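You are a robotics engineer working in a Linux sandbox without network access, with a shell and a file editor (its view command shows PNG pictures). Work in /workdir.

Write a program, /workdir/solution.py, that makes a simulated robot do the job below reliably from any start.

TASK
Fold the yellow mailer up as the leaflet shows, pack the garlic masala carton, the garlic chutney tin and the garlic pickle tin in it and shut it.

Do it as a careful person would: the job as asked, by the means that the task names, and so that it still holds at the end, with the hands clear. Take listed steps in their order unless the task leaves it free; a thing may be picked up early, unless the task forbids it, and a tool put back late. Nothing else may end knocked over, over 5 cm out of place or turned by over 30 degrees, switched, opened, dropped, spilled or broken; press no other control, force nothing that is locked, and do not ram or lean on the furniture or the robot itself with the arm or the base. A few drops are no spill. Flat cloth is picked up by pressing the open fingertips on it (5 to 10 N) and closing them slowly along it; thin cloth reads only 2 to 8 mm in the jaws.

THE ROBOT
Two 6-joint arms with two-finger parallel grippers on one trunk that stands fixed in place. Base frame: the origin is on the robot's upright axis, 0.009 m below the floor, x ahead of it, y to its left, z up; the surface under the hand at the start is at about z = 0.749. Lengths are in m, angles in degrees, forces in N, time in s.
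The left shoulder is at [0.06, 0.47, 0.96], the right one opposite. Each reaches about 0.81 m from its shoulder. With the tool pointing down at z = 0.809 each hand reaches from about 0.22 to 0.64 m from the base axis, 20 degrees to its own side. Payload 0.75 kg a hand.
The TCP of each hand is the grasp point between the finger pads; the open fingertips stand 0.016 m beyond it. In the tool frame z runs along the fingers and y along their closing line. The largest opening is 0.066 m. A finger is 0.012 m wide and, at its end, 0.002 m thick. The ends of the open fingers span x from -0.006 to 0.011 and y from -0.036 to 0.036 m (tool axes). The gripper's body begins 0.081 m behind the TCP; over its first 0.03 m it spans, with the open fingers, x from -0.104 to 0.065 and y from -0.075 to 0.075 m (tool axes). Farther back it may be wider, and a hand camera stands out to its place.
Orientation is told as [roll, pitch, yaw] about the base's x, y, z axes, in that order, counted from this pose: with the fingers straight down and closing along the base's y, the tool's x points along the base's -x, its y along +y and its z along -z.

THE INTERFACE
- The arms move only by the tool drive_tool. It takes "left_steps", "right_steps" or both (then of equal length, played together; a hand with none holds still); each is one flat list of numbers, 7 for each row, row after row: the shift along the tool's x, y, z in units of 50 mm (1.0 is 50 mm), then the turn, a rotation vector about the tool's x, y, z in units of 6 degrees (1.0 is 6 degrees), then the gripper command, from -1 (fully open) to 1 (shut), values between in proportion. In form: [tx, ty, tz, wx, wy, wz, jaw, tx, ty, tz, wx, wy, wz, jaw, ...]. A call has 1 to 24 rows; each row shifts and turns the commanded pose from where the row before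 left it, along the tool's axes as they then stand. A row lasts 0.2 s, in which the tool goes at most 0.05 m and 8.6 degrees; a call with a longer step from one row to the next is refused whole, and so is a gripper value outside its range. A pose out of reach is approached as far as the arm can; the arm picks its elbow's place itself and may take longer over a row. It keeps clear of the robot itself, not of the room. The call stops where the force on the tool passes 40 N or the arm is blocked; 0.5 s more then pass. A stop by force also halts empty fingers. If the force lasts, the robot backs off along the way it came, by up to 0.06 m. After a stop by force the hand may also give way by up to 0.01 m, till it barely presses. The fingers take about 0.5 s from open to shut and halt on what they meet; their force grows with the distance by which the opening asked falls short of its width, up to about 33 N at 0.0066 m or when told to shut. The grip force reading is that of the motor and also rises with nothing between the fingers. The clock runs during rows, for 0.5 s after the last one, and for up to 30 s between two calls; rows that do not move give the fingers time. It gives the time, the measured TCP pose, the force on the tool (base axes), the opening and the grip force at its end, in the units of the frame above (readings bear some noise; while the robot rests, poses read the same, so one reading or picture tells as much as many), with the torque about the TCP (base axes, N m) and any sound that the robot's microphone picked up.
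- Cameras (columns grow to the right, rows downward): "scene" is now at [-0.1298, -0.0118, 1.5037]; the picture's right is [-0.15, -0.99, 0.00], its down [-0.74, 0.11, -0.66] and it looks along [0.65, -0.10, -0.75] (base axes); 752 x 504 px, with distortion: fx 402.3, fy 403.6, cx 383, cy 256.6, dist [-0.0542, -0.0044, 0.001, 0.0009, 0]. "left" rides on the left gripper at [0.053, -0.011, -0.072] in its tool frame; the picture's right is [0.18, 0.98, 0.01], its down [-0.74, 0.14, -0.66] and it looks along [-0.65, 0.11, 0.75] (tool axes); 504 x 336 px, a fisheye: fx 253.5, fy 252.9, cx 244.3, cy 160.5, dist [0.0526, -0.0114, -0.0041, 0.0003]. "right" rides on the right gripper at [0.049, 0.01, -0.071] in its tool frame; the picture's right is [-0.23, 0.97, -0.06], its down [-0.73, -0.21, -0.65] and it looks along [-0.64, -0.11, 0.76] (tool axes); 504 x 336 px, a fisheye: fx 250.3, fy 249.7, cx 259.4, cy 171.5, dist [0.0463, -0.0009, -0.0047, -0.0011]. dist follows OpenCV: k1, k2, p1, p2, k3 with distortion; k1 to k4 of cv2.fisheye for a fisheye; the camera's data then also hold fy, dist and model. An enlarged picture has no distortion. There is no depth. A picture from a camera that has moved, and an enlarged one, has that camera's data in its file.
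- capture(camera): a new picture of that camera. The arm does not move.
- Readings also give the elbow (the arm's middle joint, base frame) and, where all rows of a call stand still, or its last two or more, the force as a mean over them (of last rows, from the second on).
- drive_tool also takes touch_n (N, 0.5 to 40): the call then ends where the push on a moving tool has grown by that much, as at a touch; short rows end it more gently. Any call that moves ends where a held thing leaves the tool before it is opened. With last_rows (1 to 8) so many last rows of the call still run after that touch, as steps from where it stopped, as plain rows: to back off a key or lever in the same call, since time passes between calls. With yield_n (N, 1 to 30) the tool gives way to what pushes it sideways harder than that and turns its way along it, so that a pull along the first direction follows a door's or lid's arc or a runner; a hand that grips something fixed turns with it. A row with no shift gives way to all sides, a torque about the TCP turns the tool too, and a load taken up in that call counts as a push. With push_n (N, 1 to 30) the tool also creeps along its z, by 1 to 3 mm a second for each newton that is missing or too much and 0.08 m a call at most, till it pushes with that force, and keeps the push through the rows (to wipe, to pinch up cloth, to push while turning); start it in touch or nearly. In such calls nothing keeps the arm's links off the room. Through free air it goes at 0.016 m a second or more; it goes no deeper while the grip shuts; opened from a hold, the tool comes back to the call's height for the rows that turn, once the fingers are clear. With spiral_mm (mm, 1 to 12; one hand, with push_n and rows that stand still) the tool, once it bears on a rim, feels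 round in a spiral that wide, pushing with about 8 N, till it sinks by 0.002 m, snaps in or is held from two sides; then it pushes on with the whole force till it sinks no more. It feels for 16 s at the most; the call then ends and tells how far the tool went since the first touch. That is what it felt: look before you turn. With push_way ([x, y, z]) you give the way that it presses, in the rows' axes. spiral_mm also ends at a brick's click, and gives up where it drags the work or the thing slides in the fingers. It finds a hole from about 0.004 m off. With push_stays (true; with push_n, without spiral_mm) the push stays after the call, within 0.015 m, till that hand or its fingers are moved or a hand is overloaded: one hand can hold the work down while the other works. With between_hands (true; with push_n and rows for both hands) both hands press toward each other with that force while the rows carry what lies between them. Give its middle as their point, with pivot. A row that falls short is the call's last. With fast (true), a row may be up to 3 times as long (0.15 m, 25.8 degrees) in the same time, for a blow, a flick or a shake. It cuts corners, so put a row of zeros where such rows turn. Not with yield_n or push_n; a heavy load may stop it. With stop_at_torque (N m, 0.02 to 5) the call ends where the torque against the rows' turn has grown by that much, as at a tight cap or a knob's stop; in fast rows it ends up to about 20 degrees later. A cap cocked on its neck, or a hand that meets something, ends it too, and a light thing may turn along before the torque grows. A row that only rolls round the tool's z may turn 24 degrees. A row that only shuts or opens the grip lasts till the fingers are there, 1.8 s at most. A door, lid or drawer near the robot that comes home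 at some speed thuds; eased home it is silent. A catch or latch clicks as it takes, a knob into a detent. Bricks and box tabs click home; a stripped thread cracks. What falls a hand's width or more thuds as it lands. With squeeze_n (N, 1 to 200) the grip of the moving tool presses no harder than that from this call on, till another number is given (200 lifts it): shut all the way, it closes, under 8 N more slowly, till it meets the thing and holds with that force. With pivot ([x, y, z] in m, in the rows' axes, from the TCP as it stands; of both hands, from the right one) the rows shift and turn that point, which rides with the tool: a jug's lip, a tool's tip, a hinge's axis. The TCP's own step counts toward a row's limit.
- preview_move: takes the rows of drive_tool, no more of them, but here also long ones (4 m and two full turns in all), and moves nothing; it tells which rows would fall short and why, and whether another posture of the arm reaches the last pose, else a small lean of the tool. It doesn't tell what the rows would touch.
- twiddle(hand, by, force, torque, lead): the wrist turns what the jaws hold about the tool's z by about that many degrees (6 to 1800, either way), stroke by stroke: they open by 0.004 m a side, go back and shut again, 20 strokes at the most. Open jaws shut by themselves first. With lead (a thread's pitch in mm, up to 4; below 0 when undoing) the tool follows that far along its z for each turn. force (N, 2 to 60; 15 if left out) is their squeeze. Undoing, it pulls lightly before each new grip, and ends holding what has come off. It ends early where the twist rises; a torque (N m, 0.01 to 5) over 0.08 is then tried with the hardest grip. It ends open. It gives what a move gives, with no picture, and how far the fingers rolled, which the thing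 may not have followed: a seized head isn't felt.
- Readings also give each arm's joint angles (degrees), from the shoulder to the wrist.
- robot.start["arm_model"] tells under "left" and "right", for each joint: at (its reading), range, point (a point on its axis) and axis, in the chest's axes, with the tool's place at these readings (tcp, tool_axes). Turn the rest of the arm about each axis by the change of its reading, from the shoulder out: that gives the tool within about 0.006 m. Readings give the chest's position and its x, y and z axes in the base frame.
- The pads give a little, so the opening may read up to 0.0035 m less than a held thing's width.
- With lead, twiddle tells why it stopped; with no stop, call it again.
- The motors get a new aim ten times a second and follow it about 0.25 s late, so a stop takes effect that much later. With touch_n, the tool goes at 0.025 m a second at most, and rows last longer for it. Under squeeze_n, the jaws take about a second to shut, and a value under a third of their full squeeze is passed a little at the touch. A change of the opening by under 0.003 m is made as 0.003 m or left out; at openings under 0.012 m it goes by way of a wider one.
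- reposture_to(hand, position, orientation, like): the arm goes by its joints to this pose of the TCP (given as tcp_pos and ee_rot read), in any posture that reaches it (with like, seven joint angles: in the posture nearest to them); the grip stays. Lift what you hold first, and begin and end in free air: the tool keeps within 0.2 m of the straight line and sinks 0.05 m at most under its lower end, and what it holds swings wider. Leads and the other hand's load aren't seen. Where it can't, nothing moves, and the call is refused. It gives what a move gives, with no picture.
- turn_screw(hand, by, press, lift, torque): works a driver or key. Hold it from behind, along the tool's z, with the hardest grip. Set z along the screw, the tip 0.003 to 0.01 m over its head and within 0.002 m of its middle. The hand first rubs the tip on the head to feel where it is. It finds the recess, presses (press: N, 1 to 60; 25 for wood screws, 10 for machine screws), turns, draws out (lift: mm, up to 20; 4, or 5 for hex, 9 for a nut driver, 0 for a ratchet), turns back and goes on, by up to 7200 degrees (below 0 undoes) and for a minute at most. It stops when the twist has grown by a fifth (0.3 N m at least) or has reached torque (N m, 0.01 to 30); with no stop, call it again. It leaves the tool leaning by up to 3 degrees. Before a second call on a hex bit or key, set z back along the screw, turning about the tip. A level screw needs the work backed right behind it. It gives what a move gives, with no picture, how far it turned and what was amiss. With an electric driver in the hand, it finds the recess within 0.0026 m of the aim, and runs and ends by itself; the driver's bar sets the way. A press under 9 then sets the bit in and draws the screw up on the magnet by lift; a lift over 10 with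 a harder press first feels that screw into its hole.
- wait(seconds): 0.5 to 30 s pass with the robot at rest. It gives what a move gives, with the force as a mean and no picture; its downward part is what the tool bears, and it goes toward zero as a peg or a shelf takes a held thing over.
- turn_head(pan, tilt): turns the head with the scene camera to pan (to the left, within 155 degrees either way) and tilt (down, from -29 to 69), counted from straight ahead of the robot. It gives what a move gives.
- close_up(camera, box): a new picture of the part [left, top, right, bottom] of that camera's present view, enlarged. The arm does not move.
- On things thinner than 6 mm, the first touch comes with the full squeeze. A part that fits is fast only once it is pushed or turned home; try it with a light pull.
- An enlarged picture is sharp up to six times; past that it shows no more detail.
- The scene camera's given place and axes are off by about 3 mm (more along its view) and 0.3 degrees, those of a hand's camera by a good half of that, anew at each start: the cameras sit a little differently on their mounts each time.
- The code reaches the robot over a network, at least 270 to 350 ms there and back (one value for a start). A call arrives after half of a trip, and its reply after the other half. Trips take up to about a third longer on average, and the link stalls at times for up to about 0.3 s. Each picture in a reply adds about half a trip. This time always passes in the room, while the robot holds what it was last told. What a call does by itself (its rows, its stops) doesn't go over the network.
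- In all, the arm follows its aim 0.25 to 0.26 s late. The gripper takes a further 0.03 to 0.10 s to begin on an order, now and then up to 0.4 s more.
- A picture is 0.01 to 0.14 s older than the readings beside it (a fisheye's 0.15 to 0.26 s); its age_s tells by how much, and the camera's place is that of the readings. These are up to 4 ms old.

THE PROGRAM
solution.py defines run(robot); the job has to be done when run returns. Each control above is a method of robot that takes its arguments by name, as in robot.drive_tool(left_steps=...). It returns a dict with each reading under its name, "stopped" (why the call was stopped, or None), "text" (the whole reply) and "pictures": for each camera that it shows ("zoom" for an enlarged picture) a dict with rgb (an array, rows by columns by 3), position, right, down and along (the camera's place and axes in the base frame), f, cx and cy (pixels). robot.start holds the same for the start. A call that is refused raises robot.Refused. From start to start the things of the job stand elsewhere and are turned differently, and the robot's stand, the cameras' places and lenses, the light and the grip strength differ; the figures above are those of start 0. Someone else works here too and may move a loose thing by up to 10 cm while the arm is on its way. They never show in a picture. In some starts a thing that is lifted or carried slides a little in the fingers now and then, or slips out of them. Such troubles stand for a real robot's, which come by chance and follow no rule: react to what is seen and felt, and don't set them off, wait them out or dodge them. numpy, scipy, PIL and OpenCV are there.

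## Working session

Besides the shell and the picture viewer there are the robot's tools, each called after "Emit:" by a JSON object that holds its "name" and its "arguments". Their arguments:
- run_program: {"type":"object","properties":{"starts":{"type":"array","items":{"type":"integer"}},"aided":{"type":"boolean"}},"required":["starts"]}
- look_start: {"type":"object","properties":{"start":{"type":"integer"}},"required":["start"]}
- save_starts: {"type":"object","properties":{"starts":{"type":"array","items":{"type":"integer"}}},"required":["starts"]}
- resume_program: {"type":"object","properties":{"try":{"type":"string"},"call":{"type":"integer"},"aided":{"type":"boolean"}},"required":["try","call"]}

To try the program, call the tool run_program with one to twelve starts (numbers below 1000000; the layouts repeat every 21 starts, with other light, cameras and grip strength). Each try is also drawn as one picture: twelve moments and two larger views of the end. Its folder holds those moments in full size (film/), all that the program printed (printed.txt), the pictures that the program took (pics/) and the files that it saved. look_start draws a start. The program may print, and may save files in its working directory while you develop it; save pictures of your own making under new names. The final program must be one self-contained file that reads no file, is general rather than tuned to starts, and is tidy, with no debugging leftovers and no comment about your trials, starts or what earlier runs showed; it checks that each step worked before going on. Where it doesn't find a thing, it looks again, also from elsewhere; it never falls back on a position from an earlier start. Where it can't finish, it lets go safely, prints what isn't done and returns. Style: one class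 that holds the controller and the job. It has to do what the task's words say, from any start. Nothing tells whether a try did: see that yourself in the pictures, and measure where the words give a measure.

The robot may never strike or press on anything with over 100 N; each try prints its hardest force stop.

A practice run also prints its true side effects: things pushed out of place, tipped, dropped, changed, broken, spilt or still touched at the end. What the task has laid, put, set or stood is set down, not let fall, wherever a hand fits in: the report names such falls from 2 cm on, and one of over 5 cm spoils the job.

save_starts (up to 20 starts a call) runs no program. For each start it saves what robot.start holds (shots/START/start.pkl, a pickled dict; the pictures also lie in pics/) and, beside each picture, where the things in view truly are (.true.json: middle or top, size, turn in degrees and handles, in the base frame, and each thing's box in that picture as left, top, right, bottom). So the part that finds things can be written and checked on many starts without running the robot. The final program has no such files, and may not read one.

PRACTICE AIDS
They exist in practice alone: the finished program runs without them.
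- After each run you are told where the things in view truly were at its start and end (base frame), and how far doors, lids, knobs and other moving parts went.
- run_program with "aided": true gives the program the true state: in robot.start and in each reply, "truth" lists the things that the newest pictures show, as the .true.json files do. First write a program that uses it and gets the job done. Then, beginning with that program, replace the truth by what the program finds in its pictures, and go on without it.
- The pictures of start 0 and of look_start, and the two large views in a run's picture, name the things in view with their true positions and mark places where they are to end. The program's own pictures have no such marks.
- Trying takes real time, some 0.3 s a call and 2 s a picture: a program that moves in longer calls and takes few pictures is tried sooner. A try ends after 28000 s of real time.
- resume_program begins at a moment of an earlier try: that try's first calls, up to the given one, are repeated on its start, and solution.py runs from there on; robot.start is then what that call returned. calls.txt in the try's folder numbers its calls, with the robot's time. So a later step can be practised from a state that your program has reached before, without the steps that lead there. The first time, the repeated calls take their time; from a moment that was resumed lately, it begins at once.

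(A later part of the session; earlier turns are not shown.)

```bash
cd /workdir && ls -la . src tools exp && wc -l src/*
```

```text
.:
total 168
drwxr-xr-x 10 agent agent  4096 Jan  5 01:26 .
drwxr-xr-x 22 root  root   4096 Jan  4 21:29 ..
-rw-r--r--  1 agent agent  6548 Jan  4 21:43 003_start0_fit.pkl
-rw-r--r--  1 agent agent 29269 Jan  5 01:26 004_start0_fit.pkl
-rw-r--r--  1 agent agent 29269 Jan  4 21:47 004_start3_fit.pkl
drwxr-xr-x  2 agent agent  4096 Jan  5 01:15 exp
drwxr-xr-x  2 agent agent  4096 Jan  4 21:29 pics
drwxr-xr-x 51 agent agent  4096 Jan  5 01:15 runs
drwxr-xr-x 22 agent agent  4096 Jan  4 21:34 shots
-rw-r--r--  1 agent agent 43411 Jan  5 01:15 solution.py
drwxr-xr-x  2 agent agent  4096 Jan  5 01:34 src
drwxr-xr-x  3 agent agent  4096 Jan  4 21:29 start0
drwxr-xr-x  2 agent agent  4096 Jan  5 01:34 tools
drwxr-xr-x  2 agent agent  4096 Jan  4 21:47 v

exp:
total 124
drwxr-xr-x  2 agent agent  4096 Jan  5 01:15 .
drwxr-xr-x 10 agent agent  4096 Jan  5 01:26 ..
-rw-r--r--  1 agent agent  3480 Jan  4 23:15 base.py
-rw-r--r--  1 agent agent  1553 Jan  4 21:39 e1.py
-rw-r--r--  1 agent agent  1603 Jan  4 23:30 e10.py
-rw-r--r--  1 agent agent  1462 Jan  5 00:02 e11.py
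-rw-r--r--  1 agent agent  3226 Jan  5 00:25 e12.py
-rw-r--r--  1 agent agent  2472 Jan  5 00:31 e13.py
-rw-r--r--  1 agent agent   561 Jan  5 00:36 e14.py
-rw-r--r--  1 agent agent  3927 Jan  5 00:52 e15.py
-rw-r--r--  1 agent agent  3512 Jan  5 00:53 e16.py
-rw-r--r--  1 agent agent  3472 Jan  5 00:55 e17.py
-rw-r--r--  1 agent agent  3129 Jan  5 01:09 e18.py
-rw-r--r--  1 agent agent  2487 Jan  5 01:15 e19.py
-rw-r--r--  1 agent agent  1533 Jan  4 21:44 e2.py
-rw-r--r--  1 agent agent  2113 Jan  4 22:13 e3.py
-rw-r--r--  1 agent agent   935 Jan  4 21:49 e4.py
-rw-r--r--  1 agent agent  1349 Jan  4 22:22 e5.py
-rw-r--r--  1 agent agent  1363 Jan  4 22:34 e6.py
-rw-r--r--  1 agent agent  1131 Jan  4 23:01 e7.py
-rw-r--r--  1 agent agent  1537 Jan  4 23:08 e8.py
-rw-r--r--  1 agent agent  2353 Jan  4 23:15 e9.py
-rw-r--r--  1 agent agent  2578 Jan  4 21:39 lib0.py
-rw-r--r--  1 agent agent  6101 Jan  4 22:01 lib1.py
-rw-r--r--  1 agent agent  7420 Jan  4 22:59 lib2.py
-rw-r--r--  1 agent agent 12902 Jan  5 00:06 lib3.py

src:
total 88
drwxr-xr-x  2 agent agent  4096 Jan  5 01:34 .
drwxr-xr-x 10 agent agent  4096 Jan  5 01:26 ..
-rw-r--r--  1 agent agent  8303 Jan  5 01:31 a_head.py
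-rw-r--r--  1 agent agent 10069 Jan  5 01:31 b_arm.py
-rw-r--r--  1 agent agent 14774 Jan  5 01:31 c_eyes.py
-rw-r--r--  1 agent agent 12366 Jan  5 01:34 d_goods.py
-rw-r--r--  1 agent agent 20807 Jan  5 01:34 e_fold.py

tools:
total 29752
drwxr-xr-x  2 agent agent     4096 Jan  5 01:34 .
drwxr-xr-x 10 agent agent     4096 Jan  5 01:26 ..
-rw-r--r--  1 agent agent      957 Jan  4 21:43 calfit.py
-rw-r--r--  1 agent agent     5574 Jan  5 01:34 dry.py
-rw-r--r--  1 agent agent     4367 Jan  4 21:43 flatfit.py
-rw-r--r--  1 agent agent      943 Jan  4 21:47 fric.py
-rw-r--r--  1 agent agent     2569 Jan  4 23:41 geo.py
-rw-r--r--  1 agent agent     1888 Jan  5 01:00 geo2.py
-rw-r--r--  1 agent agent     1189 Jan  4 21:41 kin.py
-rwxr-xr-x  1 agent agent      261 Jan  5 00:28 last.sh
-rw-r--r--  1 agent agent 30392703 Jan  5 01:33 layouts.pkl
-rw-r--r--  1 agent agent     3077 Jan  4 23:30 mk.py
-rw-r--r--  1 agent agent     4459 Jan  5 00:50 mk3.py
-rw-r--r--  1 agent agent      498 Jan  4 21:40 mont.py
-rw-r--r--  1 agent agent      882 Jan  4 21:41 rect.py
  207 src/a_head.py
  196 src/b_arm.py
  272 src/c_eyes.py
  222 src/d_goods.py
  428 src/e_fold.py
 1325 total
```

```bash
cd /workdir && cat src/a_head.py src/b_arm.py
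```

```text
"""Fold a roll-end mailer from its flat blank, pack three goods in it and shut it.

Lengths are in mm, angles in degrees and forces in N. The mailer's frame has its origin in the
middle of the base panel, x toward the lid and z up. Moves on the mailer are written for the left
hand and mirrored for the right one. Card springs back, so each crease is folded far beyond its
right angle, held there and eased back.
"""
import cv2
import numpy as np
from numpy.linalg import inv, norm
from scipy.ndimage import map_coordinates
from scipy.optimize import least_squares
from scipy.spatial.transform import Rotation

LEFT, RIGHT = "left", "right"
SIDE = {LEFT: 1, RIGHT: -1}
OTHER = {LEFT: RIGHT, RIGHT: LEFT}

# The robot. Its deck reaches out to DECK[0] and up to DECK[1].
DOWN = np.diag([-1.0, 1.0, -1.0])
SHOULDER = {h: np.array([60.0, 470.0 * side, 960.0]) for h, side in SIDE.items()}
UPPER_ARM, FOREARM, WRIST = np.array([59.55, 0.0, 300.0]), 300.0, 199.7
TIP = np.array([2.5, 0.0, 16.0])
DECK = (178, 833)
OPEN = 66
HOME = (5, -20, 125)
JOINT_RANGE = np.array([[-175, -104, 12, -175, -105, -175], [175, 70, 165, 175, 126, 175]])
JOINT_STIFFNESS = np.array([43, 265, 227, 10, 37, 10.4])
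FINGER_EDGES = np.array([[(-9.7, 42.4, -3.45), (-3.15, 32.4, 14.55)],
                         [(-0.67, 33.15, 16.55), (6.33, 33.15, 16.55)],
                         [(8.7, 33.93, 14.55), (12.84, 40.94, -3.45)]])
FINGER_BALLS = np.array([(2, 2, 10, 7), (1, 7, -6, 13), (-1, 13, -28, 21), (-2, 14, -56, 30)])
HAND_BALLS = np.array([(0, -55, -90, 24), (0, 55, -90, 24), (0, -22, -90, 30), (0, 22, -90, 30),
                       (51, 0, -72, 20), (-45, 0, -100, 22), (-85, 0, -110, 33),
                       (0, 0, -130, 40), (0, 0, -165, 40)])

# The goods, in the order of packing: colour channel, height, place in the tray, lean of the hand.
GOODS = {"pickle tin": (2, 24, (31, -32), 25),
         "chutney tin": (1, 21, (-27, -27), 0),
         "masala carton": (0, 20, (4, 37), 10)}

# The blank's panels: parent, distance and direction of the crease, outline on the left half.
EAR = [(121.5, 95), (119, 127), (106, 151), (69.5, 151), (65.8, 147.5), (65.8, 95)]
SLOT = [(19.5, 88.8), (19.5, 93.8), (45, 93.8), (45, 88.8)]
PANELS = {
    "base": (None, 0, 0, [(61.5, 98.1), (-61.5, 98.1)]),
    "back": ("base", 61.5, 0, [(124.8, 95), (61.5, 95)]),
    "front": ("base", 61.5, 180, [(-61.5, 95), (-124, 95), (-124, 11), (-116, 8), (-113, 1)]),
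    "lid": ("back", 124.8, 0, [(244.8, 87), (124.8, 87)]),
    "flap": ("lid", 244.8, 0, [(300.3, 62), (298.8, 69.7), (294.4, 76.1), (288, 80.5),
                               (280, 82), (244.8, 82)]),
    "wing": ("lid", 87, 90, [(237.5, 87), (217, 140), (176.5, 140), (150, 122), (139, 112),
                             (131, 100), (127, 87)]),
    "back_ear": ("back", 95, 90, EAR),
    "front_ear": ("front", 95, 90, [(-x, y) for x, y in EAR[::-1]]),
    "outer": ("base", 98.1, 90, [(61.5, 98.1), (61.5, 161.3), (-61.5, 161.3), (-61.5, 98.1)]),
    "top": ("outer", 161.3, 90, [(58.5, 161.3), (58.5, 168.1), (-58.5, 168.1), (-58.5, 161.3)]),
    "inner": ("top", 168.1, 90, [(58.5, 168.1), (55.5, 228), (-55.5, 228), (-58.5, 168.1)]),
}
PARTS = [(name, side) for name, panel in PANELS.items() for side in (1, -1)
         if side == 1 or panel[2] == 90]


def cos(angle):
    return np.cos(np.radians(angle))


def sin(angle):
    return np.sin(np.radians(angle))


def bearing(x, y):
    return np.degrees(np.arctan2(y, x))


def unit(vectors):
    return vectors / (norm(vectors, axis=-1, keepdims=True) + 1e-9)


def rot(axis, angle):
    c, s = cos(angle), sin(angle)
    return np.array({"x": [[1, 0, 0], [0, c, -s], [0, s, c]],
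                     "y": [[c, 0, s], [0, 1, 0], [-s, 0, c]],
                     "z": [[c, -s, 0], [s, c, 0], [0, 0, 1]]}[axis])


def to_turn(matrix):
    return Rotation.from_matrix(matrix).as_rotvec(degrees=True)


def from_turn(vector):
    return Rotation.from_rotvec(vector, degrees=True).as_matrix()


def pose(position=(0, 0, 0), axes=np.eye(3)):
    matrix = np.eye(4)
    matrix[:3, :3], matrix[:3, 3] = axes, position
    return matrix


def apply(matrix, points):
    return np.asarray(points) @ matrix[:3, :3].T + matrix[:3, 3]


def heading(matrix):
    return bearing(*matrix[:2, 0])


def nudge(change, pivot=np.zeros(3)):
    """The rigid motion that turns by change[3:6] about the pivot and shifts by change[:3]."""
    axes = from_turn(change[3:6])
    return pose(pivot - axes @ pivot + change[:3], axes)


def difference(a, b):
    """Shift and turn from pose a to pose b."""
    return np.r_[b[:3, 3] - a[:3, 3], to_turn(b[:3, :3] @ a[:3, :3].T)]


def blend(a, b, share):
    return nudge(difference(a, b) * share, a[:3, 3]) @ a


def steps_between(a, b, step, turn):
    change = difference(a, b)
    return max(norm(change[:3]) / step, norm(change[3:]) / turn, 0.1)


def hand(point=(0, 0, 0), tilt=0, toward=90, spin=0, lean=0):
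    """Fingertips at a point: spun, tilted toward a direction, then leaned toward the front."""
    axes = rot("y", -lean) @ rot("z", toward - 90) @ rot("x", -tilt) @ rot("z", spin)
    return pose(point, axes @ DOWN)


def forward(h, q):
    """The tool's pose and the elbow's place at these joint angles."""
    axes = rot("z", -SIDE[h] * q[0]) @ rot("y", q[1])
    elbow = SHOULDER[h] + axes @ UPPER_ARM
    axes = axes @ rot("y", q[2])
    wrist = elbow + axes[:, 2] * FOREARM
    axes = axes @ rot("z", -SIDE[h] * q[3]) @ rot("y", q[4]) @ rot("z", -SIDE[h] * q[5])
    return pose(wrist + axes[:, 2] * WRIST, axes), elbow


def inverse(h, tool, bend):
    """Joint angles for a tool pose, with the wrist bent down (bend 1) or up (bend -1)."""
    x, y, z = tool[:3, 3] - tool[:3, 2] * WRIST - SHOULDER[h]
    far, slope, upper = norm([x, y, z]), bearing(z, np.hypot(x, y)), norm(UPPER_ARM)

    def corner(a, b):
        return np.degrees(np.arccos(np.clip((a * a + far * far - b * b) / (2 * a * far), -1, 1)))

    shoulder = slope - corner(upper, FOREARM) - bearing(UPPER_ARM[2], UPPER_ARM[0])
    forearm = slope + corner(FOREARM, upper)
    rest = bend * (rot("z", bearing(x, y)) @ rot("y", forearm)).T @ tool[:3, :3]
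    return np.array([-SIDE[h] * bearing(x, y), shoulder, forearm - shoulder,
                     -SIDE[h] * bearing(rest[0, 2], rest[1, 2]),
                     bend * np.degrees(np.arccos(np.clip(bend * rest[2, 2], -1, 1))),
                     -SIDE[h] * bearing(-rest[2, 0], rest[2, 1])])


def crease(name, side, angle):
    """The motion of a panel against its parent."""
    _, distance, direction, _ = PANELS[name]
    along = rot("z", direction * side)
    axes = along @ rot("y", -angle) @ along.T
    return pose(distance * (along[:, 0] - axes @ along[:, 0]), axes)


def frame(name, angles):
    """The motion of a left or middle panel from its place in the flat blank."""
    if name == "base":
        return np.eye(4)
    return frame(PANELS[name][0], angles) @ crease(name, 1, angles.get(name, 0))


def part(name, side):
    return PARTS.index((name, side if PANELS[name][2] == 90 else 1))


def project(view, points):
    seen = apply(inv(view["pose"]), points)
    flat = seen[..., :2] / np.maximum(seen[..., 2:], 1)
    if "dist" in view:
        radius = norm(flat, axis=-1, keepdims=True) + 1e-9
        if view["model"] == "fisheye":
            angle = np.arctan(radius)
            flat *= angle / radius * np.polyval([*view["dist"][::-1], 1], angle ** 2)
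        else:
            flat *= np.polyval([*view["dist"][1::-1], 1], np.minimum(radius ** 2, 2.5))
    return flat * [view["f"], view.get("fy", view["f"])] + [view["cx"], view["cy"]]


def sample(image, pixels):
    return map_coordinates(image, [pixels[..., 1], pixels[..., 0]], order=1, cval=np.nan)


def find_edges(image, pixels, normals, reach):
    """How far along each normal the picture darkens most, and by what share it does."""
    offsets = np.linspace(-reach, reach, 41)
    line = pixels[:, None] + normals[:, None] * offsets[:, None]
    light, dark = sample(image, line - normals[:, None]), sample(image, line + normals[:, None])
    drop = np.nan_to_num(light - dark)
    best = np.arange(len(pixels)), (drop * (1 - 0.3 * (offsets / reach) ** 2)).argmax(1)
    return offsets[best[1]], drop[best] / (np.nan_to_num(light[best]) + 0.5)


class MailerJob:
    """The arms' controller, the perception and the steps of the job."""

    def __init__(self, robot):
        self.robot = robot
        self.reply = robot.start
        self.clicks = 0
        self.aim = {h: self.reading(h) for h in SIDE}
        self.want = {h: self.joints(h) for h in SIDE}
        self.gap = {h: OPEN for h in SIDE}
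        self.force = {h: np.zeros(3) for h in SIDE}
        self.sliding = {h: np.zeros(6) for h in SIDE}
        self.droop = {h: np.zeros(6) for h in SIDE}
        self.errors = {h: np.zeros((3, 6)) for h in SIDE}  # of the joints, the stand, the camera
        self.pinched = {}
        self.mailer = pose((330, 0, 745))
        self.folds = np.zeros(len(PARTS))
        self.goods = {}
        self.scene = self.table = self.leaflet = None
        self.build_blank()

    # ------------------------------------------------------------------ the arms

    def reading(self, h):
        axes = Rotation.from_euler("xyz", self.reply[h + "_ee_rot"], degrees=True).as_matrix()
        return pose(np.array(self.reply[h + "_tcp_pos"]) * 1e3, axes @ DOWN)

    def joints(self, h):
        return inverse(h, self.reading(h), 1 if self.reply[h + "_joint angles"][-2] > 0 else -1)

    def width(self, h):
        return self.reply[h + "_gripper_width"] * 1e3

    def bend(self, h):
        return 1 if self.want[h][4] > 0 else -1

    def tool(self, h, q):
        """Where the tool truly is when the joints read q."""
        joints, stand, _ = self.errors[h]
        return nudge(stand, SHOULDER[h]) @ forward(h, q + joints)[0]

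    def solve(self, h, tips, bend=None):
        """The joint readings that truly bring the fingertips to a pose."""
        joints, stand, _ = self.errors[h]
        tool = inv(nudge(stand, SHOULDER[h])) @ tips @ pose(-TIP)
        return inverse(h, tool, bend or self.bend(h)) - joints

    def tips(self, h):
        return self.tool(h, self.want[h]) @ pose(TIP)

    def at(self, h, tips, gap=0, force=(0, 0, 0), mailer=None):
        """A target (pose, opening, force) from one in the mailer's frame."""
        mirror = np.diag([1, SIDE[h], 1, 1])
        place = (self.mailer if mailer is None else mailer) @ mirror
        return place @ tips @ mirror, gap, place[:3, :3] @ force

    def by(self, h, shift=(0, 0, 0), back=0, gap=None):
        """The present target, shifted in the mailer's axes and drawn back along the fingers."""
        shift = self.mailer[:3, :3] @ (np.array(shift) * [1, SIDE[h], 1])
        tips = pose(shift) @ self.tips(h) @ pose((0, 0, -back))
        return tips, self.gap[h] if gap is None else gap, np.zeros(3)

    def balls(self, h, q, gap):
        """Centres and radii of balls that cover the fingers, the hand and the forearm."""
        fingers = [(FINGER_BALLS + [0, gap / 2, 0, 0]) * [1, side, 1, 1] for side in (1, -1)]
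        balls, tool = np.vstack([*fingers, HAND_BALLS]), self.tool(h, q)
        forearm = np.linspace(apply(tool, (0, 0, -WRIST)), forward(h, q)[1], 9)
        return np.vstack([apply(tool, balls[:, :3]), forearm]), np.r_[balls[:, 3], [36] * 9]

    def margin(self, h, tips, gap=OPEN, bend=1):
        """How far a pose keeps from the joints' ends, the deck, the table and the leaflet."""
        q = self.solve(h, tips, bend)
        centres, radii = self.balls(h, q, gap)
        rooms = [(centres[:, ::2] - DECK).max(1), centres[:, 2] - self.mailer[2, 3] + 10]
        if self.leaflet is not None:
            x, y, z = apply(inv(self.leaflet), centres).T
            rooms.append(np.maximum(0.25 * z - x, abs(y) - 230))
        return min((q - JOINT_RANGE[0]).min(), (JOINT_RANGE[1] - q).min(), abs(q[4]) - 12,
                   (np.array(rooms) - radii).min())

    def move(self, ways, step=25, turn=6, **options):
        """Take each hand along straight lines through its targets."""
        ways = {h: way if isinstance(way, list) else [way] for h, way in ways.items()}
        now, plan = {h: (self.tips(h), self.gap[h], self.force[h]) for h in ways}, []
        for k in range(max(map(len, ways.values()))):
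            goal = {h: way[min(k, len(way) - 1)] for h, way in ways.items()}
            count = np.ceil(max(max(steps_between(now[h][0], goal[h][0], step, turn),
                                    norm(goal[h][2] - now[h][2]) / 2) for h in ways))
            for share in np.arange(1, count + 1) / count:
                plan.append({h: (self.solve(h, blend(now[h][0], goal[h][0], share)),
                                 *(a + (b - a) * share for a, b in zip(now[h][1:], goal[h][1:])))
                             for h in ways})
            now = goal
        return self.play(plan, **options)

    def swing(self, ways, gap=None):
        """Take each arm through its postures, along straight lines of the joint angles."""
        paths = {h: [self.want[h]] for h in ways}
        for h, path in paths.items():
            for q in ways[h]:
                tools = [forward(h, p)[0] for p in np.linspace(path[-1], q, 9)]
                count = max(8 * max(steps_between(a, b, 42, 7.8) for a, b in zip(tools, tools[1:])),
                            abs(q - path[-1]).max() / 14)
                path += list(np.linspace(path[-1], q, int(count) + 2)[1:])
        return self.play([{h: (path[min(k, len(path) - 1)], self.gap[h] if gap is None else gap,
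                               np.zeros(3)) for h, path in paths.items()}
                          for k in range(1, max(map(len, paths.values())))])

    def command(self, h, q, force):
        """The pose to ask of the soft joints so that they reach q and push with the force."""
        self.sliding[h] = np.clip(self.sliding[h] + (q - self.want[h]) / 0.08, -1, 1)
        load = 0.2 + 0.5 * sin(q[1] + 11) + 0.25 * sin(q[1] + q[2])
        friction = np.array([0.15, load, 0.37, 0.22, 0.2, 0.18]) * self.sliding[h]
        sag = np.array([0, load - 0.38, -0.05, 0, 0.15, 0]) + self.droop[h]
        push = np.zeros(6)
        if force.any():
            ends = np.array([apply(forward(h, q + d)[0], TIP) for d in np.eye(7, 6) * 0.01])
            torque = (ends[:6] - ends[6]) / np.radians(0.01) @ force / 1e3
            push = np.degrees(torque / JOINT_STIFFNESS)
        return forward(h, q + friction - sag + push)[0]

    def play(self, plan, still=0, free=False, **options):
        """Drive through a plan of (joints, opening, force); false if a force stopped it.

        With free, the plan ends in free air, and the joints' droop is learnt from it.
        """
        hands = list(plan[0])
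        for _ in range(4):
            if self.send(self.rows(plan), still, options):
                break
            for h in hands:
                self.aim[h], self.want[h] = self.reading(h), self.joints(h)
                self.force[h] = np.zeros(3)
            if self.reply["stopped"] and "held thing" not in self.reply["text"]:
                return False
            off = [sum(norm(row[h][0] - self.want[h]) for h in hands) for row in plan]
            plan = plan[np.argmin(off) + 1:] or plan[-1:]
        for h in hands:
            lag = self.joints(h) - self.want[h]
            if abs(lag).max() > 25:
                raise RuntimeError(f"the {h} arm does not follow")
            if free:
                self.droop[h] = np.clip(self.droop[h] + 0.7 * lag, -1.5, 1.5)
        return True

    def rows(self, plan):
        rows = {h: [] for h in plan[0]}
        for entry in plan:
            goals = {}
            for h, (q, gap, force) in entry.items():
                goals[h] = self.command(h, q, force)
                self.want[h], self.gap[h], self.force[h] = q, gap, force
            count = np.ceil(max(steps_between(self.aim[h], goals[h], 48, 8.4) for h in goals))
            for h, goal in goals.items():
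                for left in np.arange(count, 0, -1):
                    aim = blend(self.aim[h], goal, 1 / left)
                    change, self.aim[h] = inv(self.aim[h]) @ aim, aim
                    rows[h].append([*change[:3, 3] / 50, *to_turn(change[:3, :3]) / 6,
                                    np.clip(1 - 2 * self.gap[h] / OPEN, -1, 1)])
        return rows

    def send(self, rows, still, options):
        """Play rows in as many calls as they take; false if one of them ended early."""
        rows = {h: np.array(some + [[0] * 6 + some[-1][6:]] * still) for h, some in rows.items()}
        for k in range(0, max(map(len, rows.values())), 24):
            steps = {h + "_steps": some[k:k + 24].ravel().tolist() for h, some in rows.items()}
            self.reply = self.robot.drive_tool(**steps, **options)
            self.clicks += str(self.reply.get("heard")).count("click")
            if self.reply["stopped"] or any(words in self.reply["text"]
                                            for words in ("out of reach", "held thing")):
                return False
        return True

    def wait(self, seconds):
        self.reply = self.robot.wait(seconds=seconds)

    def home(self, *hands):
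        self.swing({h: [np.r_[HOME, self.want[h][3:]]] for h in hands})

    def go(self, h, target, bend=1):
        """Travel to a target in free air; the wrist makes its large turns at home."""
        q, gap = self.solve(h, target[0], bend), target[1]
        way = [np.r_[HOME, self.want[h][3:]], np.r_[HOME, q[3:]], q]
        if bend != self.bend(h):
            across = np.r_[HOME, 0, 25 * bend, (q[5] + self.want[h][5]) / 2]
            self.swing({h: [way.pop(0), across * [1, 1, 1, 1, -1, 1]]}, gap)
            self.want[h], self.aim[h] = across, forward(h, across)[0]
            turn = Rotation.from_matrix(self.aim[h][:3, :3] @ DOWN).as_euler("xyz", degrees=True)
            self.reply = self.robot.reposture_to(
                hand=h, position=(self.aim[h][:3, 3] / 1e3).tolist(), orientation=turn.tolist(),
                like=np.insert(across, 2, 0).tolist())
        elif abs(q - self.want[h])[3:].max() < 50:
            way = [q]
        if not self.swing({h: way}, gap):
            raise RuntimeError(f"the {h} arm met something on its way")
```

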